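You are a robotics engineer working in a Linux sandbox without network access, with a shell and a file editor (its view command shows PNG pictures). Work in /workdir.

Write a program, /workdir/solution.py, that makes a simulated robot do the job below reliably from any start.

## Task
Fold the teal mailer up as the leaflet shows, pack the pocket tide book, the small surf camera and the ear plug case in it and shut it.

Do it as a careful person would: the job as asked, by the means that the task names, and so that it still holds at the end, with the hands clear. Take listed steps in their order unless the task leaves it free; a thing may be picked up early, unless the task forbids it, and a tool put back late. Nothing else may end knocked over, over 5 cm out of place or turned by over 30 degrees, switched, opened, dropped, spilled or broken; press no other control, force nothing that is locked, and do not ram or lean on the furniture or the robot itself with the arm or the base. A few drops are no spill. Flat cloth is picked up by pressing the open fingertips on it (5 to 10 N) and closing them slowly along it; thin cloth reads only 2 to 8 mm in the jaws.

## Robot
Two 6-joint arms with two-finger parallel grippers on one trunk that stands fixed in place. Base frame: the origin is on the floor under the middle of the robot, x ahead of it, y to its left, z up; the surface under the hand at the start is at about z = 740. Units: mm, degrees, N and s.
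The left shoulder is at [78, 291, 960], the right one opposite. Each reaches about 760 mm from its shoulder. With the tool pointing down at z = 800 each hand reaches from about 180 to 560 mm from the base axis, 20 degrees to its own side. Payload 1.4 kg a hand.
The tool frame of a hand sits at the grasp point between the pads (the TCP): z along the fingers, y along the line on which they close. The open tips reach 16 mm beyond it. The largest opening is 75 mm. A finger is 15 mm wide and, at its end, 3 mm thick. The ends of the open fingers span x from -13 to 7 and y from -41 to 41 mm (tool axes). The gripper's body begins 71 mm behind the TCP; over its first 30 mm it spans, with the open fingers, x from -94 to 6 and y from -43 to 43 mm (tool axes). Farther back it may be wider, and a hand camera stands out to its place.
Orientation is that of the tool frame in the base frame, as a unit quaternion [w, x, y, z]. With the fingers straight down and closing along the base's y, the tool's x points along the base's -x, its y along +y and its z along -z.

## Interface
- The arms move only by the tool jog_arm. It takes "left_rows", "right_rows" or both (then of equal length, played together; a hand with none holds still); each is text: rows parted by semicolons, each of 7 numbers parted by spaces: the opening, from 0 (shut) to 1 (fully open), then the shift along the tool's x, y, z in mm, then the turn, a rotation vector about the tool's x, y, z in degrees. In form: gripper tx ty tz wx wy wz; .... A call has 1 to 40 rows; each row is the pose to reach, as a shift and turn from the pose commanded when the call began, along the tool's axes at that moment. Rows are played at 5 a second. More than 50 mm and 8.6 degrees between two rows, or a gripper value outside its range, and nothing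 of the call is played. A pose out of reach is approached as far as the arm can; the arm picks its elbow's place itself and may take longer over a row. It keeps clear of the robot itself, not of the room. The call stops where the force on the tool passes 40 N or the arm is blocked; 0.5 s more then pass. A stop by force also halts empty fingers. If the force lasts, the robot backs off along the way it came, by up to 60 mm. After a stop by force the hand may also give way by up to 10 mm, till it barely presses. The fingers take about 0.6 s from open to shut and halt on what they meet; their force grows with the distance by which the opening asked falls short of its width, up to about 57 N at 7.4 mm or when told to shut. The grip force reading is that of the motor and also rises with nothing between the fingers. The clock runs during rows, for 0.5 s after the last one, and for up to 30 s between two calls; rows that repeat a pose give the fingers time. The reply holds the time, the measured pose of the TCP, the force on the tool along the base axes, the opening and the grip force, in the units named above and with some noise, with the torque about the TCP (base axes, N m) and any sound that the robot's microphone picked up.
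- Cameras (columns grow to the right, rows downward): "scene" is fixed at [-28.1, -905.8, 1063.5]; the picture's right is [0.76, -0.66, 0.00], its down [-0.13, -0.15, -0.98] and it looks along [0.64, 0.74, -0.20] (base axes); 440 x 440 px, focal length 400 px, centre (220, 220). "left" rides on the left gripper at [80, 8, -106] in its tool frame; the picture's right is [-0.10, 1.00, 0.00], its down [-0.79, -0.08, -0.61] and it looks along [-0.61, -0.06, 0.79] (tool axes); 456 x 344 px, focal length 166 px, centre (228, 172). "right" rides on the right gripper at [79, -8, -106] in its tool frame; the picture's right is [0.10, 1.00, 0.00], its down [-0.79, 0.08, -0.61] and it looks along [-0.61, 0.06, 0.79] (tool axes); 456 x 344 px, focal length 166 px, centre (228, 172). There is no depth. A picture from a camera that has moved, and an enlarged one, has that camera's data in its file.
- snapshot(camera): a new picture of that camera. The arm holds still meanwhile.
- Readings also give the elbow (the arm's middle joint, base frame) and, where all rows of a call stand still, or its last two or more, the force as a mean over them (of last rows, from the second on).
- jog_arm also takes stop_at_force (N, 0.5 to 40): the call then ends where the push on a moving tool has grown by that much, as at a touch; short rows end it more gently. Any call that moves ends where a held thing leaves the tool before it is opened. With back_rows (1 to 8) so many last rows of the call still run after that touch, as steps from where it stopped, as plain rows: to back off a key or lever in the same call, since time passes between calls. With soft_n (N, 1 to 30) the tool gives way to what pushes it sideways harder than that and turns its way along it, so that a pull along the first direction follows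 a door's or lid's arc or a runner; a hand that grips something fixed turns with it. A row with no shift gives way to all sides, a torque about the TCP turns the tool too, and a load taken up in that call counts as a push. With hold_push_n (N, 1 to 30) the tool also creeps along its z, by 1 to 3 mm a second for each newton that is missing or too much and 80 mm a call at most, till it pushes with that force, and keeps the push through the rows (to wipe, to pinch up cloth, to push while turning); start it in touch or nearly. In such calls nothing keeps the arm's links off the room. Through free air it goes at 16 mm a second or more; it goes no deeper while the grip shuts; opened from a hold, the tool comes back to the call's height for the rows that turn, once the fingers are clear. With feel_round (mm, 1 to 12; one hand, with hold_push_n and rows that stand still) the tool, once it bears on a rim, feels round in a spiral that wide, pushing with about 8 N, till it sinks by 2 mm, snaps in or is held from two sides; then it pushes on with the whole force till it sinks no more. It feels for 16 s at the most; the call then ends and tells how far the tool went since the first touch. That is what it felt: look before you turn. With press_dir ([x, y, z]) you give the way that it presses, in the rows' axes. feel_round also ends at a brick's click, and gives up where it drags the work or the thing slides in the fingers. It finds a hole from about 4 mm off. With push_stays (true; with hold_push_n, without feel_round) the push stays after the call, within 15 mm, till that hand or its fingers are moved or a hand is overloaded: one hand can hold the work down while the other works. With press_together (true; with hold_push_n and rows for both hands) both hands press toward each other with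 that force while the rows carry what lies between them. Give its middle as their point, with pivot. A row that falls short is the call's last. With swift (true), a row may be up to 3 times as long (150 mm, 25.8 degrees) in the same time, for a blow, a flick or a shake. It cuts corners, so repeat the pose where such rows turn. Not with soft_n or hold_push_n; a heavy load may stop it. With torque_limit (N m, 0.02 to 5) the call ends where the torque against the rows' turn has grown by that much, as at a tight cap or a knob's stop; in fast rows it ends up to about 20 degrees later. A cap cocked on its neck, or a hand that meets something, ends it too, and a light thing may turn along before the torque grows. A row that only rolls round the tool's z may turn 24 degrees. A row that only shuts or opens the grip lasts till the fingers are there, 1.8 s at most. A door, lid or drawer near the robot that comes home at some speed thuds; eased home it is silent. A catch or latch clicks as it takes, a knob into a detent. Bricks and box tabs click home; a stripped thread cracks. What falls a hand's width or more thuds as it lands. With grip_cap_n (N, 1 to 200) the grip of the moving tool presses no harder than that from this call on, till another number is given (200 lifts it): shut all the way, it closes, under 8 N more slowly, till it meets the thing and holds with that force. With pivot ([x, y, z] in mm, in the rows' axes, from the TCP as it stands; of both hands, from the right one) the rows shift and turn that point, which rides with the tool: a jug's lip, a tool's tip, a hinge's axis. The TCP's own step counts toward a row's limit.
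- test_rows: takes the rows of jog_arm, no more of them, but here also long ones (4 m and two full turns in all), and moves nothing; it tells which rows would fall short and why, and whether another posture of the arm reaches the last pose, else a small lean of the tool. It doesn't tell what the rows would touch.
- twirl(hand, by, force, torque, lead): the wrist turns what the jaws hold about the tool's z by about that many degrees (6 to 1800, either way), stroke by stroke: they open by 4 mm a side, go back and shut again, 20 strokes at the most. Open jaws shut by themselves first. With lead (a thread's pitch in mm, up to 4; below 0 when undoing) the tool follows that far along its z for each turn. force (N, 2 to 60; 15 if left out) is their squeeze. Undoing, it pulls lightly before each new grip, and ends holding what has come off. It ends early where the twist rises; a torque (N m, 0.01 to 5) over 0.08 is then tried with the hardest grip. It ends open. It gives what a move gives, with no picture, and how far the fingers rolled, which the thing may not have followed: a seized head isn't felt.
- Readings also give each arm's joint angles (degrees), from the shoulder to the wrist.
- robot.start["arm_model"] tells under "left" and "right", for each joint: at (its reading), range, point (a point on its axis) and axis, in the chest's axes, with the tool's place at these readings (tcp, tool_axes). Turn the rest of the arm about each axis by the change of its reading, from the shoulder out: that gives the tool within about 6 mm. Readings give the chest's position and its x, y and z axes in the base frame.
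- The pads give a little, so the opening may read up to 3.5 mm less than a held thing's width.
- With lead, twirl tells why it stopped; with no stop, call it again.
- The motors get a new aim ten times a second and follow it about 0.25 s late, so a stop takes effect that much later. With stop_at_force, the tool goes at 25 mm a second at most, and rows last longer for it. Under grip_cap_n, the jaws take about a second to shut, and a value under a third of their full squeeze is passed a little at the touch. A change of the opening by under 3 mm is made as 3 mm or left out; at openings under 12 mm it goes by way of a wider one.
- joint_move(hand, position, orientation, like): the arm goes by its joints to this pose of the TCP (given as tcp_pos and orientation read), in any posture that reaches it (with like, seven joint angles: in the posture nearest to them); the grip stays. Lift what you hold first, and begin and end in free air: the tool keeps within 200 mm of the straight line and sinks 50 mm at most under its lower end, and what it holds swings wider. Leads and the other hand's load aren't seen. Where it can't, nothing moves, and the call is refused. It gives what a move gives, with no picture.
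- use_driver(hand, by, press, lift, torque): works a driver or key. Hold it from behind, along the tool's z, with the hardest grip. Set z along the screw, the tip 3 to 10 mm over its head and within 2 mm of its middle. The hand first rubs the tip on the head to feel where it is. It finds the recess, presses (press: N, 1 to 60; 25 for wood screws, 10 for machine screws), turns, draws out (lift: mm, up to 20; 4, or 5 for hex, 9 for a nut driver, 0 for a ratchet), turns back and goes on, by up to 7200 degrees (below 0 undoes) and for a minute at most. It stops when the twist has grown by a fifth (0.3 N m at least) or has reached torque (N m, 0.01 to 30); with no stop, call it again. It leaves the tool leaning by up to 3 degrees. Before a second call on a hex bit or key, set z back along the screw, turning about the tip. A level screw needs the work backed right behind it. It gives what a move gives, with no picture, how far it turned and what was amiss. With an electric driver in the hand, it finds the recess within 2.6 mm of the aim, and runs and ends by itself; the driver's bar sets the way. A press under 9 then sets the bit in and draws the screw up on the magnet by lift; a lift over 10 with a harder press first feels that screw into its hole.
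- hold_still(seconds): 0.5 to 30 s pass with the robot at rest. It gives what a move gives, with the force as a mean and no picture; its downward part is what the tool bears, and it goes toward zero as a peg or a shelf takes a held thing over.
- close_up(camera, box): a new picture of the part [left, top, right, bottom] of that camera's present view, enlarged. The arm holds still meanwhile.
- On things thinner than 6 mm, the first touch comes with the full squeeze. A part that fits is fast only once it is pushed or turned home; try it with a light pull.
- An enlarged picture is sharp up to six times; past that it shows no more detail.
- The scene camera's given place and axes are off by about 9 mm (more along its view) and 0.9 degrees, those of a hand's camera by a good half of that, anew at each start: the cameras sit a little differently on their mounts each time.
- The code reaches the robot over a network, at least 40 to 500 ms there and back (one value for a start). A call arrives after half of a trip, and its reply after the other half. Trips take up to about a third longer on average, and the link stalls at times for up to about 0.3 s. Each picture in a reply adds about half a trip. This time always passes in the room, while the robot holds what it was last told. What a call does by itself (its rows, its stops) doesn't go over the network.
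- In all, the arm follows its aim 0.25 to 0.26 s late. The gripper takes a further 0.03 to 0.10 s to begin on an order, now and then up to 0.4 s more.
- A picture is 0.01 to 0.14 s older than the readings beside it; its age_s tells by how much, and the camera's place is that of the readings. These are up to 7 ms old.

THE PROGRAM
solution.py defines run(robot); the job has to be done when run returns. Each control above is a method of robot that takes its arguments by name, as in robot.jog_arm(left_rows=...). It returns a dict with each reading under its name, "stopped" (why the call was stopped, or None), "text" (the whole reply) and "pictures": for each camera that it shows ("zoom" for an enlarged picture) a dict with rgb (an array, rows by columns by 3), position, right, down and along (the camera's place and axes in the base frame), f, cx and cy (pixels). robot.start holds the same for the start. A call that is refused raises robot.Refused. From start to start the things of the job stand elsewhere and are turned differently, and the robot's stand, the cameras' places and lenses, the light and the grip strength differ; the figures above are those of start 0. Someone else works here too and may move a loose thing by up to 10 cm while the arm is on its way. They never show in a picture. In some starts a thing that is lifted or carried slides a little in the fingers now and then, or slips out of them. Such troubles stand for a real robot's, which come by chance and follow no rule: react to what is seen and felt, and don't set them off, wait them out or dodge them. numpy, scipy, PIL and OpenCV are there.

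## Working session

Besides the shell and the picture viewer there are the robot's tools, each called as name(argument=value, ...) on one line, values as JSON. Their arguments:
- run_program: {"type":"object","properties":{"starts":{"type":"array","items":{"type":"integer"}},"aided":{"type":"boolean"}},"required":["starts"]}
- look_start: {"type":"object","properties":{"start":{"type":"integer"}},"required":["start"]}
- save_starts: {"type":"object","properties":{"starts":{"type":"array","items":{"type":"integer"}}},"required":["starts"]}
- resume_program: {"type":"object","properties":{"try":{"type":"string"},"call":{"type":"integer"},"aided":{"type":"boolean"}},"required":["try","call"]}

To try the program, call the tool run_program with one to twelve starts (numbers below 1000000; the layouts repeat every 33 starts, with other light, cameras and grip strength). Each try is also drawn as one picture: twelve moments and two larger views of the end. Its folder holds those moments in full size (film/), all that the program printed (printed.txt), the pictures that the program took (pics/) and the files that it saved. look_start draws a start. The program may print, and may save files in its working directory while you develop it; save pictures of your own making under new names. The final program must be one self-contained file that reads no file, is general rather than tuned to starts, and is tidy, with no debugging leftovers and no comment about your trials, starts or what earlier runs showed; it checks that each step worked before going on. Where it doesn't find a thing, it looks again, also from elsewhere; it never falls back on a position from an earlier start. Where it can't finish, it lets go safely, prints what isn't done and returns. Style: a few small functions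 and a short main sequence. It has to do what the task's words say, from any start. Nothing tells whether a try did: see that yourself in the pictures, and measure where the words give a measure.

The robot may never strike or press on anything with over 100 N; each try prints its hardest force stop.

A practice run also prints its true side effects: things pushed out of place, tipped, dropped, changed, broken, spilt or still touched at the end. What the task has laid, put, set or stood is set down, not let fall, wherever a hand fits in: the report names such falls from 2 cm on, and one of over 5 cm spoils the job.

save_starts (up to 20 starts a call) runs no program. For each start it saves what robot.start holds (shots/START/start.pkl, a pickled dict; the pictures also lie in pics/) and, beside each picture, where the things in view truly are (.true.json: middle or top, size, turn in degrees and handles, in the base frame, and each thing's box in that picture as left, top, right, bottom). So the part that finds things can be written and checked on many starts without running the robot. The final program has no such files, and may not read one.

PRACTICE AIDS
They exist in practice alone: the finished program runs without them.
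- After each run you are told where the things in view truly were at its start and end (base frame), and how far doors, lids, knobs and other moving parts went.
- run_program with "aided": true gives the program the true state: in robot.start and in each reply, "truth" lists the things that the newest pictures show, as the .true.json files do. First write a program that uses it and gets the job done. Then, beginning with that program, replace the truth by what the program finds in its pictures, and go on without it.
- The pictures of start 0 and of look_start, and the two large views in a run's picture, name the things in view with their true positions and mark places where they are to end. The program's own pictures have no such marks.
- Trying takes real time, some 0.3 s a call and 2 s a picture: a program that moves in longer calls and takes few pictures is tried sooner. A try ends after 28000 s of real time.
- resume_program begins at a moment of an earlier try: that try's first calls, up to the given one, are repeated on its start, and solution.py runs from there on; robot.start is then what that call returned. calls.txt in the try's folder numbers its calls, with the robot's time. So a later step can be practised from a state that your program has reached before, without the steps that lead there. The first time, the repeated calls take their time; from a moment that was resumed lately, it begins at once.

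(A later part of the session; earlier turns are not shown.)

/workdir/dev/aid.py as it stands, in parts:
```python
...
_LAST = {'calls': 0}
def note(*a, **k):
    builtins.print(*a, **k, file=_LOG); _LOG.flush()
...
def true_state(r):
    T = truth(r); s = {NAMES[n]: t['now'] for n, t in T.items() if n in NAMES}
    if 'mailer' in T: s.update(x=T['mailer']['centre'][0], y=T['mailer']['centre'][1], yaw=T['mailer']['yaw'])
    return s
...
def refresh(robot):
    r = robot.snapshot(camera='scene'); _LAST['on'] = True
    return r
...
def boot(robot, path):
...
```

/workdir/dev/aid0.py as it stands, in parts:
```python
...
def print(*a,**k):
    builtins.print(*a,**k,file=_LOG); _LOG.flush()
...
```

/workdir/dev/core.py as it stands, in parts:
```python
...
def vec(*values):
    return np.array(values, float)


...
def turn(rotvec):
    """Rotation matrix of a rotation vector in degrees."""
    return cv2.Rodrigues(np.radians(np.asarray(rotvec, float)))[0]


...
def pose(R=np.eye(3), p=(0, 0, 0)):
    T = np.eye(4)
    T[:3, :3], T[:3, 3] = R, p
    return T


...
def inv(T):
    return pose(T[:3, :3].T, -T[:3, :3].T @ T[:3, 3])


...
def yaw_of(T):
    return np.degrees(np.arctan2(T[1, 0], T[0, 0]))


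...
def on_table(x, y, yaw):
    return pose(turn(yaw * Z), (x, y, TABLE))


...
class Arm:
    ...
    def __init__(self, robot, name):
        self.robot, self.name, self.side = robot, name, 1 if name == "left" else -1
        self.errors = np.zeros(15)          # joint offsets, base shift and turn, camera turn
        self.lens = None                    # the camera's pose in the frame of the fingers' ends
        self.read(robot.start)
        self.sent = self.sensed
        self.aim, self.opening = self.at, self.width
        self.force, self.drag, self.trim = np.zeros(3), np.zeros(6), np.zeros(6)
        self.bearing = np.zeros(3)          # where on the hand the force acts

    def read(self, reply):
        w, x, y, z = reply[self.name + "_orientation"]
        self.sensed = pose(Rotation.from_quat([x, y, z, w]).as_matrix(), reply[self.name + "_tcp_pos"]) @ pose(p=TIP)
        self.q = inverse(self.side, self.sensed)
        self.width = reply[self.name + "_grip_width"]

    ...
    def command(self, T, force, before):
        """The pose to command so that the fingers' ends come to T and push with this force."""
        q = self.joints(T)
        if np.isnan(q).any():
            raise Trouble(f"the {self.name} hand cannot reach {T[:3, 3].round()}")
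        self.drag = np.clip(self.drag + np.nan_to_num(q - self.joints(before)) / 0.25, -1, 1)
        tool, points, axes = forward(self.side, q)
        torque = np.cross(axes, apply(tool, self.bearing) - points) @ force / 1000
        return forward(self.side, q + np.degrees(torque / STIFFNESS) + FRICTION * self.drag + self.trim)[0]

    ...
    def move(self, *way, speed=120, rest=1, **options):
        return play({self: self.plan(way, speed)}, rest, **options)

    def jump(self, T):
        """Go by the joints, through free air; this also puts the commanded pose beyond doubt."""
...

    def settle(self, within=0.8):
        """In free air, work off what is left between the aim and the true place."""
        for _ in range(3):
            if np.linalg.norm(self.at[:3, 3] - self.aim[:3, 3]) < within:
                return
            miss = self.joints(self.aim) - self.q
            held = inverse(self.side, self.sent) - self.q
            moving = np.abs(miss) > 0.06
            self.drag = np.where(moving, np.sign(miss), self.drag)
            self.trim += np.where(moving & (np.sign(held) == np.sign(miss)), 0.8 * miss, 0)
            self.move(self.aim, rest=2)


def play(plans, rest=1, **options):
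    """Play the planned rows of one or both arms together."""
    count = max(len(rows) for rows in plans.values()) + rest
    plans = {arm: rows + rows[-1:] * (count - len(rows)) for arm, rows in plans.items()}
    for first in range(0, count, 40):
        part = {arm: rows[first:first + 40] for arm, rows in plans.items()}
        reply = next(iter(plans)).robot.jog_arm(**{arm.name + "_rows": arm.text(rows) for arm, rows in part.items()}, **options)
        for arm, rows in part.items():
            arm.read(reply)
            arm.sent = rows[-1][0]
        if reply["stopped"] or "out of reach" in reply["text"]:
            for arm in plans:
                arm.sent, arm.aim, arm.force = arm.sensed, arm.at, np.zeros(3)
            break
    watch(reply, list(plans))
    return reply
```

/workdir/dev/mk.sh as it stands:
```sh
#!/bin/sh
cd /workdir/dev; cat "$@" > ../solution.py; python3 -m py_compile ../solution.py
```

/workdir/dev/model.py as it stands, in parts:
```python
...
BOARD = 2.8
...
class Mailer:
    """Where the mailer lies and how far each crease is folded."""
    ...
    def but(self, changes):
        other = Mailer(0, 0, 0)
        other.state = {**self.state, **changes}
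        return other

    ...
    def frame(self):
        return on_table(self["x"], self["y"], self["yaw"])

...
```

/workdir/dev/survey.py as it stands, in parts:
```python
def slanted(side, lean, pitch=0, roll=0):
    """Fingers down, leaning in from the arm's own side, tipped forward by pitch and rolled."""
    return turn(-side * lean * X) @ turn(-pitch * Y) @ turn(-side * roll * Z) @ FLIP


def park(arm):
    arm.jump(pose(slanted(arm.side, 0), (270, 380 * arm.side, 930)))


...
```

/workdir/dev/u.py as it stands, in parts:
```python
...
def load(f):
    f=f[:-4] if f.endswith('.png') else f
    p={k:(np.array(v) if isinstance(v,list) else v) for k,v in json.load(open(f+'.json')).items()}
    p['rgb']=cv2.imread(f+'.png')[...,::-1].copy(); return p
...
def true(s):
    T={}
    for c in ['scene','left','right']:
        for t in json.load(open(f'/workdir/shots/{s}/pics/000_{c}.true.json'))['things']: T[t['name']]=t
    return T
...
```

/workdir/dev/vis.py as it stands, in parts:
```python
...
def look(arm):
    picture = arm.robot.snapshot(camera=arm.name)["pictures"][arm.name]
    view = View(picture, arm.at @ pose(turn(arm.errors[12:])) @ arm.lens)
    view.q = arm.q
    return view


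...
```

```bash
cd /workdir/dev; cat vis.py survey.py aid.py u.py sheet.py
```

```text
# ---------------------------------------------------------------- seeing

def camera_pose(picture):
    return pose(np.array([picture["right"], picture["down"], picture["along"]]).T, picture["position"])


class View:
    """A picture and the place from which it was taken."""

    def __init__(self, picture, at=None):
        self.rgb = np.asarray(picture["rgb"], np.float32)
        self.f, self.centre = picture["f"], vec(picture["cx"], picture["cy"]) - 0.5
        self.at = camera_pose(picture) if at is None else at

    def pixels(self, points, at=None):
        local = apply(inv(self.at if at is None else at), points)
        return self.centre + self.f * local[..., :2] / np.maximum(local[..., 2:], 1e-3)

    def colours(self, pixels):
        """Colours at a 2-D array of pixels; black outside of the picture."""
        pixels = np.clip(pixels, -9, 9999).astype(np.float32)
        return cv2.remap(self.rgb, pixels[..., 0], pixels[..., 1], cv2.INTER_LINEAR)

    def on_plane(self, pixels, z):
        rays = np.c_[(np.atleast_2d(pixels) - self.centre) / self.f, np.ones(len(np.atleast_2d(pixels)))] @ self.at[:3, :3].T
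        return self.at[:3, 3] + rays * ((z - self.at[2, 3]) / rays[:, 2:])


def look(arm):
    picture = arm.robot.snapshot(camera=arm.name)["pictures"][arm.name]
    view = View(picture, arm.at @ pose(turn(arm.errors[12:])) @ arm.lens)
    view.q = arm.q
    return view


def tealness(rgb):
    return (rgb[..., 1] - rgb[..., 0]) / (rgb[..., 1] + rgb[..., 0] + 20)


def sight_fingers(arm, zooms):
    """Set the camera's place on the hand by where the ends of the open fingers show in enlarged pictures."""
    view = View(zooms[0], arm.lens)
    light = cv2.GaussianBlur(np.max([np.asarray(zoom["rgb"], np.float32).max(2) for zoom in zooms], 0), (0, 0), 1)
    ends = vec((4.5, -38.4, 0), (4.5, 38.4, 0))
    found = []
    for u, v in view.pixels(ends).astype(int):
        left = max(u - 45, 0)
        patch = light[:v + 90, left:u + 45]
        dark = patch < (np.percentile(patch, 5) + np.median(patch[:v - 40])) / 2
        labels = cv2.connectedComponents(dark.astype(np.uint8))[1]
        rows, columns = np.nonzero(labels == np.bincount(labels[-1][dark[-1]], minlength=1).argmax())
        found.append((left + columns[rows <= rows.min() + 1].mean(), rows.min()))
    fit = least_squares(lambda shift: (view.pixels(ends + shift) - found).ravel(), np.zeros(3))
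    if np.linalg.norm(fit.x) > 15 or np.abs(fit.fun).max() > 5:
        return False
    arm.lens = pose(p=-fit.x) @ arm.lens
    return True


def covered(eye, points, mailer):
    """Which of the lines of sight from the eye through these points meet the mailer."""
    hit = np.zeros(len(points), bool)
    for name, T in mailer.poses().items():
        shape, start, ends = PANELS[name][3], apply(inv(T), eye), apply(inv(T), points)
        share = (BOARD / 2 - start[2]) / (ends[:, 2] - start[2] + 1e-9)
        at = start[:2] + share[:, None] * (ends[:, :2] - start[:2])
        sides = np.roll(shape, -1, 0)[:, :2] - shape[:, :2]
        cross = sides[:, 0] * (at[:, None, 1] - shape[:, 1]) - sides[:, 1] * (at[:, None, 0] - shape[:, 0])
        hit |= (share > 0) & (np.all(cross >= 0, 1) | np.all(cross <= 0, 1))
    return hit


def outline(view, mailer):
    """The rim points that lie on the mailer's outline in a view, on the face that sticks out, and their normals."""
    eye, points = view.at[:3, 3], rim(mailer)
    out = np.cross(points - eye, rim(mailer, RIM + RIM_WAY) - points)
    out /= np.linalg.norm(out, axis=1, keepdims=True)
    one, other = covered(eye, points + 3 * out, mailer), covered(eye, points - 3 * out, mailer)
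    out *= np.where(one, -1, 1)[:, None]
    up = rim(mailer, RIM + Z) - points
    face = RIM + np.sign(np.sum(up * out, 1))[:, None] * Z * BOARD / 2
    points = rim(mailer, face)
    pixels = view.pixels(points)
    along = view.pixels(rim(mailer, face + RIM_WAY)) - pixels
    normals = along[:, ::-1] * (1, -1) / (np.linalg.norm(along, axis=1, keepdims=True) + 1e-9)
    normals *= np.sign(np.sum(normals * (view.pixels(points + out) - pixels), 1))[:, None]
    return (one != other) & (apply(inv(view.at), points)[:, 2] > 30), face, pixels, normals


def trace(view, mailer, span):
    """Match the outline to the nearest borders of teal: which rim points, their face, where found, and normals."""
    usable, face, pixels, normals = outline(view, mailer)
    steps = np.arange(-span - 2, span + 2.1, 0.5)
    colours = view.colours(pixels[:, None] + steps[:, None] * normals[:, None])
    last = np.cumsum(np.clip((tealness(colours) - 0.06) / 0.1, -1, 1), 1).argmax(1)
    usable &= (last > 3) & (last < len(steps) - 5)
    last = np.clip(last, 4, len(steps) - 6)
    border = colours[np.arange(len(last))[:, None], last[:, None] + np.arange(-4, 6)]
    teal, beyond = border[:, :1], border[:, -1:]
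    usable &= (tealness(teal[:, 0]) > 0.12) & (tealness(beyond[:, 0]) < 0.03) & (beyond[:, 0].max(1) > 70)
    share = np.sum((border - beyond) * (teal - beyond), 2) / (np.sum((teal - beyond) ** 2, 2) + 1)
    offset = steps[last - 4] + (np.clip(share, 0, 1).sum(1) - 0.5) / 2
    return usable, face, (pixels + offset[:, None] * normals)[usable], normals[usable]


def place_camera(view, mailer, spans=(14, 8, 5, 3)):
    """Where the camera truly is, by the mailer's outline, and how many points agree."""
    for span in spans:
        usable, face, found, normals = trace(view, mailer, span)
        if usable.sum() < 20:
            return 0
        points = rim(mailer, face)[usable]
        fit = least_squares(lambda x: np.sum((view.pixels(points, view.at @ small(x)) - found) * normals, 1),
                            np.zeros(6), loss="cauchy", f_scale=span / 6)
        view.at = view.at @ small(fit.x)
    return int(np.sum(np.abs(fit.fun) < 0.7))


def table_map(views, feature, z, step):
    """Mean of a colour feature over the views, on a grid at height z: rows along x from 100, columns along y from -700."""
    grid = np.stack(np.meshgrid(np.arange(100, 850, step), np.arange(-700, 700, step), [z], indexing="ij"), -1)[:, :, 0]
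    total, weight = 0, 0.1
    for view in views:
        colours = view.colours(view.pixels(grid))
        lit = colours.max(2) > 55
        total, weight = total + feature(colours) * lit, weight + lit
    return (total / weight).astype(np.float32)


def find_blank(views, step=5):
    """The flat blank's place: where its shape best covers what is teal."""
    teal = table_map(views, lambda rgb: np.clip((tealness(rgb) - 0.06) / 0.08, -1, 1), TABLE + BOARD, step)
    teal, best = np.pad(teal, 64), (-np.inf,)
    for yaw in range(-180, 180, 4):
        stencil = np.zeros((129, 129), np.uint8)
        for shape in Mailer(0, 0, yaw).shapes().values():
            cv2.fillConvexPoly(stencil, np.round(shape[:, 1::-1] / step + 64).astype(np.int32), 1)
        stencil = 2.0 * stencil - cv2.dilate(stencil, np.ones((9, 9)))
        _, score, _, (column, row) = cv2.minMaxLoc(cv2.matchTemplate(teal, stencil.astype(np.float32), cv2.TM_CCORR))
        best = max(best, (score / np.abs(stencil).sum(), 100 + row * step, column * step - 700, yaw))
    return Mailer(*best[1:]) if best[0] > 0.25 else None


def calibrate(arms, views, mailer):
    """Fit both arms' errors and the blank's place to views whose cameras were placed by the blank."""
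    spread = vec(*[3] * 6, 3, 3, 3, 0.7, 0.7, 0.7, 0.5, 0.5, 0.5)

    def misfit(x):
        blank = on_table(*x[30:]) @ inv(mailer.frame)
        rest = [x[:30] / np.tile(spread, 2)]
        for arm, errors in zip(arms, (x[:15], x[15:30])):
            for view in views[arm]:
                hand = blank @ view.at @ inv(arm.lens) @ pose(turn(-errors[12:]))
                miss = inv(hand) @ arm.true_pose(view.q, errors)
                rest += [miss[:3, 3] / 1.2, turn_of(miss[:3, :3]) / 0.4]
        return np.concatenate(rest)

    fit = least_squares(misfit, np.r_[arms[0].errors, arms[1].errors, mailer["x"], mailer["y"], mailer["yaw"]],
                        loss="soft_l1", f_scale=1.5)
    for arm, errors in zip(arms, (fit.x[:15], fit.x[15:30])):
        arm.errors = errors
        arm.aim = arm.at
    note("calibration", fit.x, fit.fun[30:].reshape(-1, 6).std(0) * [1.2, 1.2, 1.2, .4, .4, .4])
    return Mailer(*fit.x[30:])


def slanted(side, lean, pitch=0, roll=0):
    """Fingers down, leaning in from the arm's own side, tipped forward by pitch and rolled."""
    return turn(-side * lean * X) @ turn(-pitch * Y) @ turn(-side * roll * Z) @ FLIP


def park(arm):
    arm.jump(pose(slanted(arm.side, 0), (270, 380 * arm.side, 930)))


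def survey(robot, arms):
    """Find the flat blank, and calibrate both arms by looking at it from many postures."""
    for arm in arms:
        arm.lens = inv(arm.sensed) @ camera_pose(robot.start["pictures"][arm.name])
    mailer = find_blank([View(robot.start["pictures"][arm.name]) for arm in arms])
    for arm in arms:
        park(arm)
    views = {arm: [] for arm in arms}
    middle = np.clip(apply(mailer.frame, (0, 60, 0)), (360, -100, 0), (470, 100, 999))
    for arm in arms:
        zooms = []
        for lean, pitch, roll, shift in ((0, 0, 0, (-90, 60, 180)), (25, 20, 0, (-40, 0, 130)), (0, 25, 50, (-20, 70, 150)),
                                         (15, 0, 100, (0, 40, 140)), (50, 0, 85, (20, 20, 130)), (40, -10, 40, (-40, 60, 110)),
                                         (65, 15, 0, (-50, 90, 100)), (35, 0, -25, (-70, 10, 130))):
            arm.jump(pose(slanted(arm.side, lean, pitch, roll), middle + vec(*shift) * (1, arm.side, 1)))
            view = look(arm)
            guess = view.at
            count = place_camera(view, mailer, (24, 14, 8, 5, 3))
            note(arm.name, count, (inv(guess) @ view.at)[:3, 3], turn_of((inv(guess) @ view.at)[:3, :3]))
            if count > 70:
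                views[arm].append(view)
            if len(zooms) < 3:
                zooms.append(robot.close_up(camera=arm.name, box=[162, 115, 294, 215])["pictures"]["zoom"])
        before = arm.lens
        note("sight", sight_fingers(arm, zooms), (arm.lens - before)[:3, 3])
        park(arm)
    return calibrate(arms, views, mailer), views


import builtins, pickle
np.set_printoptions(precision=1, suppress=True, linewidth=200)
_LOG = open('log.txt', 'w')
_LAST = {'calls': 0}
def note(*a, **k):
    builtins.print(*a, **k, file=_LOG); _LOG.flush()
def truth(r):
    t = r.get('truth', [])
    t = t['things'] if isinstance(t, dict) else t
    return {x['name'].replace('teal mailer ', '').replace('teal ', ''): x for x in t}
NAMES = {'front wall': 'front', 'back wall': 'back', 'lid': 'lid', 'tuck flap': 'tuck'}
for _w, _s in (('right', 1), ('left', -1)):
    for _a, _b in (('front ear', 'front ear'), ('back ear', 'back ear'), ('lid wing', 'wing'), ('outer wall', 'outer'), ('wall top', 'top'), ('inner wall', 'inner')):
        NAMES[_w + ' ' + _a] = (_b, _s)
def short(n): return n[:2] if isinstance(n, str) else ('R' if n[1] > 0 else 'L') + ''.join(w[0] for w in n[0].split())
def true_state(r):
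    T = truth(r); s = {NAMES[n]: t['now'] for n, t in T.items() if n in NAMES}
    if 'mailer' in T: s.update(x=T['mailer']['centre'][0], y=T['mailer']['centre'][1], yaw=T['mailer']['yaw'])
    return s
def watch(reply, arms):
    _LAST['reply'] = reply
    if not _LAST.get('on'): return
    s = 't%.0f' % reply['time_s']
    for a in arms:
        s += ' %s%s e%s F%s w%.0f' % (a.name[0], a.at[:3, 3].round(1), (a.at - a.aim)[:3, 3].round(1), np.round(reply[a.name + '_wrist_force']), a.width)
    T = truth(reply)
    if 'mailer' in T:
        m = T['mailer']; s += ' M(%.0f %.0f %.0f t%d)' % (*m['centre'][:2], m['yaw'], m['tilt'])
    s += ' ' + ' '.join('%s%.0f' % (short(NAMES[n]), t['now']) for n, t in T.items() if n in NAMES and abs(t['now']) > .5)
    for l in reply['text'].split('\n'):
        if not l.startswith(('left_', 'right_', 'time', 'chest', 'truth', 'stops so far')) and 'joints allow' not in l and l.strip(): s += ' |' + l[:160]
    note(s)
def refresh(robot):
    r = robot.snapshot(camera='scene'); _LAST['on'] = True
    return r
def save_state(arms, mailer):
    pickle.dump(([(a.errors, a.lens) for a in arms], mailer.state), open('state.pkl', 'wb'))

def boot(robot, path):
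    arms = Arm(robot, 'left'), Arm(robot, 'right')
    cal, state = pickle.load(open(path, 'rb'))[:2]
    for a, (e, l) in zip(arms, cal):
        a.errors, a.lens = e, l; a.aim = a.at
    _LAST['on'] = True
    return arms, Mailer(0, 0, 0).but(state)

import json,numpy as np,cv2,pickle,glob
from scipy.spatial.transform import Rotation as Ro
np.set_printoptions(precision=2,suppress=True,linewidth=170)
def load(f):
    f=f[:-4] if f.endswith('.png') else f
    p={k:(np.array(v) if isinstance(v,list) else v) for k,v in json.load(open(f+'.json')).items()}
    p['rgb']=cv2.imread(f+'.png')[...,::-1].copy(); return p
def start(s): return pickle.load(open(f'/workdir/shots/{s}/start.pkl','rb'))
def true(s):
    T={}
    for c in ['scene','left','right']:
        for t in json.load(open(f'/workdir/shots/{s}/pics/000_{c}.true.json'))['things']: T[t['name']]=t
    return T
def save(f,im): cv2.imwrite(f,np.ascontiguousarray(im[...,::-1]))
import sys,glob
from PIL import Image, ImageDraw
# usage: sheet.py out cols width files...
out,cols,w=sys.argv[1],int(sys.argv[2]),int(sys.argv[3]); fs=sys.argv[4:]
ims=[Image.open(f).convert('RGB') for f in fs]
ims=[i.resize((w,round(i.height*w/i.width)),Image.LANCZOS) for i in ims]
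rows=[ims[i:i+cols] for i in range(0,len(ims),cols)]
W=Image.new('RGB',(cols*w,sum(max(i.height for i in r) for r in rows)));y=0;k=0
for r in rows:
    for c,i in enumerate(r):
        ImageDraw.Draw(i).text((3,3),fs[k].split('/')[-1][:-4],fill='yellow');W.paste(i,(c*w,y));k+=1
    y+=max(i.height for i in r)
W.save(out)
```

```bash
cd /workdir/dev; cat e11.py; echo ------; cat e12.py; echo -----; cat e13.py; echo ----; cat e14.py; ls ../runs/022_start18 ../runs/022_start18/film ../start0/pics; cat ../runs/022_start18/log.txt | head -40
```

```text
def run(robot):
    arms, mailer = boot(robot, '/workdir/runs/014_start18/state.pkl'); L, R = arms
    for a in arms: park(a)
    refresh(robot)
    M0 = mailer.frame; t0 = true_state(_LAST['reply'])
    H = slanted(-1, 45)
    R.jump(pose(H, apply(M0, (20, 20, 60))))
    R.move((pose(H, apply(M0, (20, 20, 10))), 0), (pose(H, apply(M0, (20, 20, 4))), 0, -22 * Z), speed=60)
    R.move((R.aim, 0, -22 * Z + 6 * Y), speed=60)
    for lean, w, push in ((3, 30, 8), (30, 30, 8), (15, 30, 5), (15, 30, 14), (30, 30, 14)):
        t = true_state(_LAST['reply'])
        M = on_table(*[mailer[k] + t[k] - t0[k] for k in ('x', 'y', 'yaw')]); out = -M[:3, 1]
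        note('lean', lean, 'push', push)
        def lifter(angle, radius):
            z = -out * np.sin(np.radians(lean)) - Z * np.cos(np.radians(lean)); x = np.cross(out, Z); x *= -np.sign(x[0])
            Rm = np.array([x, np.cross(z, x), z]).T
            low = np.sign(Rm[:, 1] @ out); L.bearing = vec(0, low * w / 2, 0)
            d = out * np.cos(np.radians(angle)) + Z * np.sin(np.radians(angle))
            return pose(Rm, apply(M, (25, -54, 1.4)) + d * radius) @ pose(p=(0, -low * w / 2, 0)), d
        T, d = lifter(0, 72)
        _LAST['on'] = False
        L.jump(pose(p=50 * Z) @ T)
        L.move((pose(p=6 * Z) @ T, w), (T, w, -4 * Z), speed=40)
        T, d = lifter(0, 63)
        _LAST['on'] = True
        L.move((T, w, -4 * Z), (T, w, -4 * Z - push * d), speed=30)
        best = 0
        for a in range(4, 50, 4):
            T, d = lifter(a, 63)
            L.move((T, w, -push * d + (1 + a / 10) * np.cross(d, np.cross(Z, d))), speed=30)
            now = true_state(_LAST['reply'])['front']
            if now < best - 1 or (a > 8 and now < 1): break
            best = max(best, now)
        L.move((lifter(a, 85)[0], w), speed=60)
        if true_state(_LAST['reply'])['front'] > 3: break
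    for k in range(2): watch(robot.hold_still(seconds=10), [L])
------
def run(robot):
    arms, mailer = boot(robot, '/workdir/runs/014_start18/state.pkl'); L, R = arms
    L.jump(pose(p=40 * Z) @ L.at); R.jump(pose(p=40 * Z) @ R.at)
    refresh(robot)
    M = mailer.frame
    H = slanted(-1, 55)
    R.move((pose(H, apply(M, (0, -20, 40))), 0),(pose(H, apply(M, (0, -20, 10))), 0), (pose(H, apply(M, (0, -20, 4))), 0, -20 * Z), speed=40)
    out = -M[:3, 1]
    def lifter(angle, radius, lean=55):
        z = -out * np.sin(np.radians(lean)) - Z * np.cos(np.radians(lean)); x = np.cross(out, Z); x *= -np.sign(x[0])
        Rm = np.array([x, np.cross(z, x), z]).T
        d = out * np.cos(np.radians(angle)) + Z * np.sin(np.radians(angle))
        return pose(Rm, apply(M, (25, -54, 1.4)) + d * radius), 0, 4 * np.cross(d, np.cross(Z, d))
    L.move(lifter(30, 100)[:2])
    L.move(lifter(8, 80)[:2]); L.move((lifter(0, 80)[0], 0, -2 * Z), speed=25); L.move((lifter(0, 50)[0], 0, -2 * Z), speed=25)
    now = 11
    for a in (45, 70, 90, 110, 130, 150):
        way = [lifter(b, 50) for b in np.linspace(now - 8, a, 6)]
        L.move(*way, speed=80)
        L.move(*[w[:2] for w in way[::-1]], speed=80)
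        now = true_state(_LAST['reply'])['front']
    for k in range(2): watch(robot.hold_still(seconds=30), [L])
    refresh(robot); look(L)
-----
def run(robot):
    arms, mailer = boot(robot, '/workdir/runs/014_start18/state.pkl'); L, R = arms
    L.jump(pose(p=10 * Z) @ L.at); R.jump(pose(p=20 * Z) @ R.at)
    refresh(robot)
    M = mailer.frame
    H = slanted(-1, 55)
    R.move((pose(H, apply(M, (0, 0, 10))), 0), (pose(H, apply(M, (0, 0, 4))), 0, -20 * Z), speed=30)
    out = -M[:3, 1]
    def lifter(angle, radius, lean=45):
        z = -out * np.sin(np.radians(lean)) - Z * np.cos(np.radians(lean)); x = np.cross(out, Z); x *= -np.sign(x[0])
        Rm = np.array([x, np.cross(z, x), z]).T
        d = out * np.cos(np.radians(angle)) + Z * np.sin(np.radians(angle))
        return pose(Rm, apply(M, (25, -54, 1.4)) + d * radius), 0, 5 * np.cross(d, np.cross(Z, d))
    for a, dwell in ((135, 20), (135, 0), (135, 0), (160, 0), (175, 0), (175, 20)):
        way = [lifter(b, 48) for b in np.linspace(50, a, 6)]
        L.move(*way, speed=80)
        if dwell: watch(robot.hold_still(seconds=dwell), [L])
        L.move(*[w[:2] for w in way[::-1]], speed=80)
    for k in range(1): watch(robot.hold_still(seconds=30), [L])
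    refresh(robot); look(L)
----
def about(point, axis, angle):
    R = turn(axis * angle); return pose(R, point - R @ point)
def run(robot):
    arms, mailer = boot(robot, '/workdir/runs/014_start18/state.pkl'); L, R = arms
    for a in arms: park(a)
    refresh(robot)
    c = apply(mailer.frame, (0, 0, 2.8))
    T = pose(slanted(1, 0), c)
    L.jump(pose(p=40 * Z) @ T)
    L.move((pose(p=6 * Z) @ T, 75)); L.move((T, 75, -6 * Z), speed=25)
    L.move((pose(p=(-50, 0, 0)) @ T, 75, -6 * Z + (-2, 0, 0)), speed=50)
    L.move((T, 75, -6 * Z + (2, 0, 0)), speed=50)
    L.move((about(c, Z, -30) @ T, 75, -6 * Z), speed=50)
    L.move((T, 75, -6 * Z), speed=50)
    L.move((T, 75, -2 * Z), speed=50)
    L.move((about(c, Z, -30) @ T, 75, -2 * Z), speed=50)
    L.move((T, 75, -2 * Z), speed=50)
    L.move((pose(p=40 * Z) @ T, 0))
    note('two hands')
    P = {L: pose(slanted(1, 30), c + (0, 70, 0)), R: pose(slanted(-1, 30), c + (0, -150, 0))}
    for a in arms: a.jump(pose(p=40 * Z) @ P[a])
    play({a: a.plan([(pose(p=6 * Z) @ P[a], 0)], 100) for a in arms})
    play({a: a.plan([(P[a], 0, -5 * Z)], 25) for a in arms})
    m = c + (0, -40, 0)
    for way in ((10, 20, 30), (20, 10, 0)):
        play({a: a.plan([(pose(P[a][:3, :3], apply(about(m, Z, k), P[a][:3, 3])), 0, -5 * Z) for k in way], 50) for a in arms})
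    play({a: a.plan([(pose(p=(-40, 30, 0)) @ P[a], 0, -5 * Z)], 50) for a in arms})
../runs/022_start18:
calls.txt
film
film.png
log.txt
pics
printed.txt
solution.py

../runs/022_start18/film:
00_64s.png
01_71s.png
02_82s.png
03_88s.png
04_94s.png
05_107s.png
06_132s.png
07_149s.png
08_158s.png
09_179s.png
10_213s.png
11_213s.png

../start0/pics:
000_left.json
000_left.png
000_right.json
000_right.png
000_scene.json
000_scene.png
t106 l[427.9 170.5 783.9] e[-1.6 -0.1 -8.1] F[ 4.  0. -2.] w0 M(433 80 175 t0) fr72 Rfe-1 Lfe-1
t106 r[440.3 101.6 750.1] e[ -6.   -1.1 -11.1] F[ 5.  3. -4.] w0 M(433 80 175 t0) fr72 Rfe-1 Lfe-1
t109 r[444.   82.5 741.2] e[-3.7 -3.  -2.8] F[-3. -2. 23.] w0 M(433 80 175 t0) fr72 Rfe-1 Lfe-1
t112 l[426.5 120.4 777.2] e[ 2.2 13.2  1.8] F[1. 3. 2.] w0 M(433 80 175 t0) fr126 Rfe-1 Lfe-1
t132 l[426.5 120.4 777.2] e[ 2.2 13.2  1.8] F[-0.  4.  2.] w0 M(433 80 175 t0) fr127 Rfe-1 Lfe-1
t134 l[429.5 175.6 775.1] e[ 0.6  3.7 -3.1] F[-3. -1.  1.] w0 M(433 80 175 t0) fr72 Rfe-1 Lfe-1
t136 l[425.8 119.8 777.1] e[ 1.5 12.6  1.8] F[1. 3. 2.] w0 M(433 80 175 t0) fr127 Rfe-1 Lfe-1
t138 l[429.2 174.9 774.9] e[ 0.4  3.  -3.2] F[-3. -1.  1.] w0 M(433 80 175 t0) fr72 Rfe-1 Lfe-1
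t141 l[427.  119.3 777.4] e[ 2.8 12.   2. ] F[1. 3. 3.] w0 M(433 80 175 t0) fr127 Rfe-1 Lfe-1
t143 l[429.5 174.3 774.8] e[ 0.7  2.4 -3.4] F[-3. -0.  0.] w0 M(433 80 175 t0) fr72 Rfe-1 Lfe-1
t146 l[425.  111.2 772.6] e[ 1.5 15.2 14.7] F[-1.  8.  5.] w0 M(433 80 175 t0) fr138 Rfe-7 Lfe-7
t149 l[430.  173.8 776.5] e[ 1.2  1.9 -1.6] F[-4. -1.  0.] w0 M(433 80 175 t0) fr78 Rfe-1 Lfe-1
t152 l[423.3 108.9 770.1] e[ 0.  15.5 24.5] F[-3. 10.  8.] w0 M(433 80 175 t0) fr142 Rfe-15 Lfe-15
t155 l[429.5 172.6 777. ] e[ 0.6  0.7 -1.2] F[-2. -1.  0.] w0 M(433 80 175 t0) fr81 Rfe-6 Lfe-6
t158 l[423.6 108.2 770. ] e[ 0.3 14.8 24.4] F[-4. 10.  8.] w0 M(433 80 175 t0) fr144 Rfe-19 Lfe-19
t179 l[423.6 108.2 770. ] e[ 0.3 14.8 24.4] F[-2. 10.  7.] w0 M(434 79 175 t0) fr145 Rfe-25 Lfe-25
t182 l[429.9 172.1 777.3] e[ 1.1  0.2 -0.9] F[-4. -1.  2.] w0 M(434 79 175 t0) fr87 Rfe-12 Lfe-12
t213 l[429.9 172.1 777.3] e[ 1.1  0.2 -0.9] F[-1. -1.  1.] w0 M(434 79 175 t0) fr87 Rfe-12 Lfe-12
```

View /workdir/start0/pics/000_scene.png

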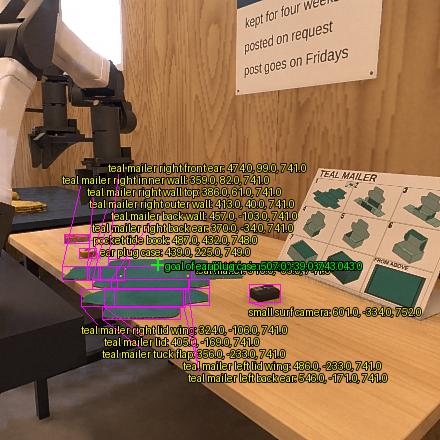

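View /workdir/runs/022_start18/film.png

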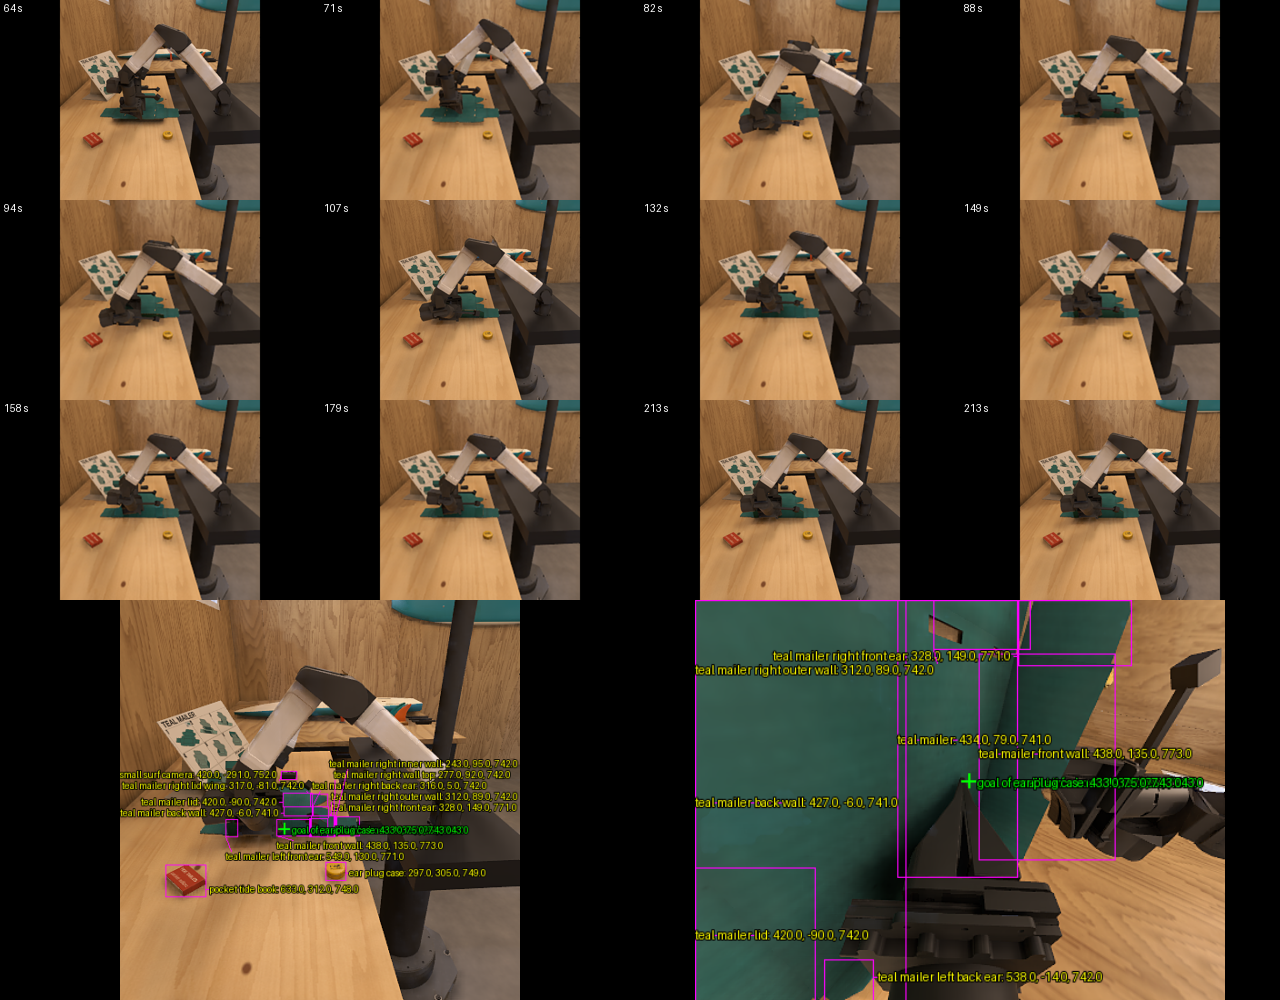

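```bash
cd /workdir; cat runs/022_start18/printed.txt | head -30; ls v | head -80; python3 - <<'E'
import json
d=json.load(open('shots/18/pics/000_left.true.json'))
for t in d['things']: print(t)
print([k for k in d])
E
```

```text
a.png
b.png
z14.png
z15.png
{'name': 'teal mailer', 'centre': [433.0, 79.0, 741.0], 'size': [181.0, 108.0, 3.0], 'yaw': 175.0, 'tilt': 0, 'foot_top_z': [740.0, 743.0], 'box': [173, 114, 222, 173]}
{'name': 'pocket tide book', 'centre': [633.0, 312.0, 748.0], 'size': [80.0, 52.0, 16.0], 'yaw': 135.0, 'tilt': 0, 'foot_top_z': [740.0, 756.0]}
{'name': 'teal mailer inside', 'top': [432.0, 75.0, 743.0], 'size': [137.0, 81.0], 'yaw': 175.0}
{'name': 'small surf camera', 'centre': [420.0, -291.0, 752.0], 'size': [58.0, 40.0, 24.0], 'yaw': 172.0, 'tilt': 0, 'foot_top_z': [740.0, 764.0], 'box': [69, 147, 85, 167]}
{'name': 'ear plug case', 'centre': [297.0, 305.0, 749.0], 'size': [46.0, 46.0, 18.0], 'yaw': -176.0, 'tilt': 0, 'foot_top_z': [740.0, 758.0], 'box': [281, 69, 305, 95]}
{'name': 'teal mailer right back ear', 'centre': [315.0, 4.0, 741.0], 'handles': [[297.0, 10.0, 741.0]], 'moves': 'turns', 'axis': [0.08, 1.0, 0.0], 'pivot': [338.0, 0.0, 741.0], 'now': 0.0, 'shut_open': [90.0, 0.0], 'box': [145, 94, 172, 117]}
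{'name': 'teal mailer right lid wing', 'centre': [316.0, -82.0, 741.0], 'handles': [[293.0, -90.0, 741.0]], 'moves': 'turns', 'axis': [0.08, 1.0, 0.0], 'pivot': [339.0, -82.0, 741.0], 'now': 0.0, 'shut_open': [90.0, 0.0], 'box': [106, 97, 147, 121]}
{'name': 'teal mailer right wall top', 'centre': [276.0, 92.0, 741.0], 'moves': 'turns', 'axis': [0.08, 1.0, 0.0], 'pivot': [279.0, 92.0, 741.0], 'now': -0.0, 'shut_open': [90.0, 0.0], 'box': [166, 80, 215, 86]}
{'name': 'teal mailer right inner wall', 'centre': [242.0, 95.0, 741.0], 'handles': [[219.0, 97.0, 741.0]], 'moves': 'turns', 'axis': [0.08, 1.0, 0.0], 'pivot': [273.0, 92.0, 741.0], 'now': -0.0, 'shut_open': [90.0, 0.0], 'box': [159, 42, 214, 82]}
{'name': 'teal mailer right outer wall', 'centre': [311.0, 89.0, 741.0], 'moves': 'turns', 'axis': [0.08, 1.0, 0.0], 'pivot': [342.0, 86.0, 741.0], 'now': -0.0, 'shut_open': [90.0, 0.0], 'box': [165, 83, 219, 115]}
{'name': 'teal mailer right front ear', 'centre': [329.0, 172.0, 741.0], 'handles': [[311.0, 170.0, 741.0]], 'moves': 'turns', 'axis': [0.08, 1.0, 0.0], 'pivot': [353.0, 172.0, 741.0], 'now': -0.0, 'shut_open': [90.0, 0.0], 'box': [218, 92, 244, 115]}
{'name': 'teal mailer back wall', 'centre': [426.0, -7.0, 741.0], 'moves': 'turns', 'axis': [-1.0, 0.08, 0.0], 'pivot': [428.0, 25.0, 741.0], 'now': -0.0, 'shut_open': [90.0, 0.0], 'box': [147, 115, 187, 172]}
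{'name': 'teal mailer lid', 'centre': [418.0, -90.0, 741.0], 'moves': 'turns', 'axis': [-1.0, 0.08, 0.0], 'pivot': [423.0, -38.0, 741.0], 'now': -0.0, 'shut_open': [90.0, 0.0], 'box': [107, 119, 165, 171]}
{'name': 'teal mailer front wall', 'centre': [440.0, 164.0, 741.0], 'moves': 'turns', 'axis': [1.0, -0.08, 0.0], 'pivot': [437.0, 133.0, 741.0], 'now': 0.0, 'shut_open': [90.0, 0.0], 'box': [218, 114, 244, 171]}
{'name': 'teal mailer tuck flap', 'centre': [412.0, -170.0, 741.0], 'handles': [[410.0, -190.0, 741.0]], 'moves': 'turns', 'axis': [-1.0, 0.08, 0.0], 'pivot': [414.0, -142.0, 741.0], 'now': -0.0, 'shut_open': [90.0, 0.0], 'box': [89, 122, 132, 170]}
{'name': 'teal mailer left lid wing', 'centre': [521.0, -99.0, 741.0], 'handles': [[543.0, -111.0, 741.0]], 'moves': 'turns', 'axis': [-0.08, -1.0, 0.0], 'pivot': [498.0, -95.0, 741.0], 'now': 0.0, 'shut_open': [90.0, 0.0], 'box': [135, 170, 164, 183]}
['time_s', 'things']
```

```bash
cd /workdir
cd dev
python3 - <<'E'
s=open('core.py').read()
a=s.index('    def settle(self'); b=s.index('def play(')
s=s[:a].rstrip()+'\n\n\n'+s[b:]
s=s.replace("self.force, self.drag, self.trim = np.zeros(3), np.zeros(6), np.zeros(6)","self.force, self.drag = np.zeros(3), np.zeros(6)").replace(" + self.trim","")
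open('core.py','w').write(s)
E
cat >> aid.py <<'E'

def gauge(robot, mailer):
    t = true_state(refresh(robot))
    return mailer.frame @ inv(on_table(t['x'], t['y'], t['yaw']))
def aided(G, robot=None):
    t = true_state(refresh(robot) if robot else _LAST['reply'])
    M = G @ on_table(t['x'], t['y'], t['yaw'])
    return Mailer(0, 0, 0).but({**t, 'x': M[0, 3], 'y': M[1, 3], 'yaw': yaw_of(M)})
def boot18(robot):
    arms, m0 = boot(robot, '/workdir/runs/014_start18/state.pkl')
    G = m0.frame @ inv(on_table(433, 79, 175))
    return arms, G, aided(G, robot)
E
cat > fold.py <<'E'
# ---------------------------------------------------------------- folding

class Station:
    """A frame under the middle of the mailer's floor, with its axes about those of the robot."""

    def __init__(self, mailer):
        self.frame = mailer.frame @ pose(turn(-90 * round(mailer["yaw"] / 90) * Z))

    def hand(self, arm, at, lean=0, pitch=0, roll=0, yaw=0):
        return self.frame @ pose(turn(yaw * Z) @ slanted(arm.side, lean, pitch, roll), at)

    def way(self, direction):
        return self.frame[:3, :3] @ direction


def raised(T, height):
    return pose(p=height * Z) @ T


def ray(side, angle):
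    """The direction of a flap that lay out to this side and is folded up by the angle."""
    return vec(0, side * np.cos(np.radians(angle)), np.sin(np.radians(angle)))


def hold(arm, T, force=22, above=70):
    """Press the shut fingers on the board."""
    arm.bearing = np.zeros(3)
    arm.jump(raised(T, above))
    arm.move((raised(T, 10), 0), rest=0)
    arm.move((T, 0, -force * Z), speed=30)


def lift(arm, height=70):
    arm.move(raised(arm.aim, 10), raised(arm.aim, height), speed=100, rest=0)


def pry(arm, station, x, crease, length, angle=48, push=14):
    """Push one pad against a flat flap's edge and take it up by friction, so that it stays a little raised."""
    side, opening = arm.side, 30
    arm.bearing = vec(0, side * opening / 2, 0)

    def pad(a, radius):
        return station.hand(arm, (x, side * crease, BOARD / 2) + radius * ray(side, a), 20) @ pose(p=-arm.bearing)

    start = pad(0, length + 9)
    arm.jump(raised(start, 50))
    arm.move((raised(start, 8), opening), rest=0)
    arm.move((start, opening, -4 * Z), (pad(0, length), opening, -4 * Z),
             (pad(0, length), opening, station.way(-4 * Z - push * ray(side, 0))), speed=30)
    arm.move(*[(pad(a, length), opening, station.way(-push * ray(side, a) + (1 + a / 10) * ray(side, a + 90)))
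               for a in range(4, angle + 1, 4)], speed=30)
    arm.move((pad(angle, length + 25), opening), speed=60)
    arm.bearing = np.zeros(3)


def slip_under(arm, station, x, edge, depth=14):
    outside = station.hand(arm, (x, arm.side * (edge + 17), 1.5), 52)
    arm.jump(raised(outside, 50))
    arm.move((raised(outside, 10), 0), rest=0)
    arm.move((outside, 0, -2 * Z), (station.hand(arm, (x, arm.side * (edge - depth), 1.5), 52), 0, -2 * Z), speed=25)


def sweep(arm, station, x, crease, path, lean=50, speed=80):
    """Take the shut fingers along (angle, radius, force) about a crease."""
    arm.move(*[(station.hand(arm, (x, arm.side * crease, BOARD / 2) + radius * ray(arm.side, angle), lean), 0,
                station.way(force * ray(arm.side, angle + 90))) for angle, radius, force in path], speed=speed)


E
cat > e15.py <<'E'
def run(robot):
    (L, R), G, m = boot18(robot)
    for a in (L, R): park(a)
    S = Station(m)
    note('pry front')
    hold(R, S.hand(R, (0, 20, 4), 50))
    pry(L, S, 25, 54, 63)
    lift(R); lift(L)
    note('pry tuck')
    S = Station(aided(G)); park(R)
    hold(L, S.hand(L, (0, -190, 4), 45))
    pry(R, S, 0, 221.7, 57)
    note('back')
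    S = Station(aided(G))
    lift(L)
    hold(L, S.hand(L, (0, 25, 4), 57))
    slip_under(R, S, 0, 279)
    for path in ([(a, 205, 1.5) for a in range(5, 41, 5)], [(a, 200, 1.5) for a in range(45, 81, 5)], [(80, 150, 2), (80, 100, 3), (85, 55, 4)],
                 [(a, 52, 5) for a in range(95, 140, 10)], [(a, 50, 5) for a in (145, 155, 165)], [(175, 50, 5)], [(a, 52, 0) for a in (150, 120, 90, 60)]):
        sweep(R, S, 0, 54, path)
    look(L); look(R)
E
./mk.sh core.py model.py vis.py survey.py aid.py fold.py e15.py; head -5 ../runs/014_start18/calls.txt
```

```text
1 1.5 s joint_move
2 3.0 s joint_move
3 4.5 s joint_move
4 4.6 s snapshot
5 4.9 s close_up
```

resume_program(try="014_start18", call=1, aided=true)

```text
start 18: the program ran to its end; ended at 68 s after 38 calls; force stops 1, the hardest at 40 N; side effects: lost mailer is still touched; picture: runs/024_start18/film.png
truly, at the start (base frame, mm): teal mailer middle [433.0, 79.0, 741.0], turned 175.0 degrees; pocket tide book middle [633.0, 312.0, 748.0], turned 135.0 degrees; teal mailer inside top [432.0, 75.0, 743.0], turned 175.0 degrees; small surf camera middle [420.0, -291.0, 752.0], turned 172.0 degrees; ear plug case middle [297.0, 305.0, 749.0], turned -176.0 degrees; teal mailer right back ear middle [315.0, 4.0, 741.0], turned to 0.0 degrees (shut 90.0, open 0.0); teal mailer right lid wing middle [316.0, -82.0, 741.0], turned to 0.0 degrees (shut 90.0, open 0.0); teal mailer right wall top middle [276.0, 92.0, 741.0], turned to -0.0 degrees (shut 90.0, open 0.0); teal mailer right inner wall middle [242.0, 95.0, 741.0], turned to -0.0 degrees (shut 90.0, open 0.0); teal mailer right outer wall middle [311.0, 89.0, 741.0], turned to -0.0 degrees (shut 90.0, open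 0.0); teal mailer right front ear middle [329.0, 172.0, 741.0], turned to -0.0 degrees (shut 90.0, open 0.0); teal mailer back wall middle [426.0, -7.0, 741.0], turned to -0.0 degrees (shut 90.0, open 0.0); teal mailer lid middle [418.0, -90.0, 741.0], turned to -0.0 degrees (shut 90.0, open 0.0); teal mailer front wall middle [440.0, 164.0, 741.0], turned to 0.0 degrees (shut 90.0, open 0.0); teal mailer tuck flap middle [412.0, -170.0, 741.0], turned to -0.0 degrees (shut 90.0, open 0.0); teal mailer left lid wing middle [521.0, -99.0, 741.0], turned to 0.0 degrees (shut 90.0, open 0.0)
truly, at the end (base frame, mm): teal mailer middle [433.0, 77.0, 741.0], turned 175.0 degrees; pocket tide book middle [633.0, 312.0, 748.0], turned 135.0 degrees; teal mailer inside top [433.0, 73.0, 743.0], turned 175.0 degrees; small surf camera middle [422.0, -282.0, 752.0], turned 168.0 degrees; ear plug case middle [297.0, 305.0, 749.0], turned -176.0 degrees; teal mailer front wall middle [441.0, 162.0, 742.0], turned to 0.3 degrees (shut 90.0, open 0.0); teal mailer back wall middle [425.0, -8.0, 742.0], turned to 0.0 degrees (shut 90.0, open 0.0); teal mailer lid middle [418.0, -91.0, 742.0], turned to -0.1 degrees (shut 90.0, open 0.0); teal mailer left front ear middle [552.0, 151.0, 742.0], turned to 0.2 degrees (shut 90.0, open 0.0); teal mailer left back ear middle [536.0, -17.0, 742.0], turned to 0.2 degrees (shut 90.0, open 0.0); teal mailer left outer wall middle [555.0, 66.0, 742.0], turned to 0.3 degrees (shut 90.0, open 0.0); teal mailer right back ear middle [315.0, 4.0, 742.0], turned to 0.0 degrees (shut 90.0, open 0.0); teal mailer right front ear middle [330.0, 171.0, 742.0], turned to 0.0 degrees (shut 90.0, open 0.0); teal mailer right outer wall middle [311.0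, 89.0, 742.0], turned to 0.6 degrees (shut 90.0, open 0.0); teal mailer left lid wing middle [520.0, -101.0, 742.0], turned to 0.1 degrees (shut 90.0, open 0.0); teal mailer right lid wing middle [315.0, -82.0, 742.0], turned to 0.1 degrees (shut 90.0, open 0.0)
truly, parts that move: teal mailer right back ear turns from 90 (shut) to 0 (open) degrees: 0 at the start, 0 to 0 on the way, 0 at the end; teal mailer right lid wing turns from 90 (shut) to 0 (open) degrees: 0 at the start, 0 to 0.1 on the way, 0.1 at the end; teal mailer right wall top turns from 90 (shut) to 0 (open) degrees: -0 at the start, -0 to -0 on the way, -0 at the end; teal mailer right inner wall turns from 90 (shut) to 0 (open) degrees: -0 at the start, -0 to -0 on the way, -0 at the end; teal mailer right outer wall turns from 90 (shut) to 0 (open) degrees: -0 at the start, -0 to 0.7 on the way, 0.6 at the end; teal mailer right front ear turns from 90 (shut) to 0 (open) degrees: -0 at the start, -0 to -0 on the way, 0 at the end; teal mailer back wall turns from 90 (shut) to 0 (open) degrees: -0 at the start, -0 to -0 on the way, 0 at the end; teal mailer lid turns from 90 (shut) to 0 (open) degrees: -0 at the start, -0.1 to 0.1 on the way, -0.1 at the end
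```

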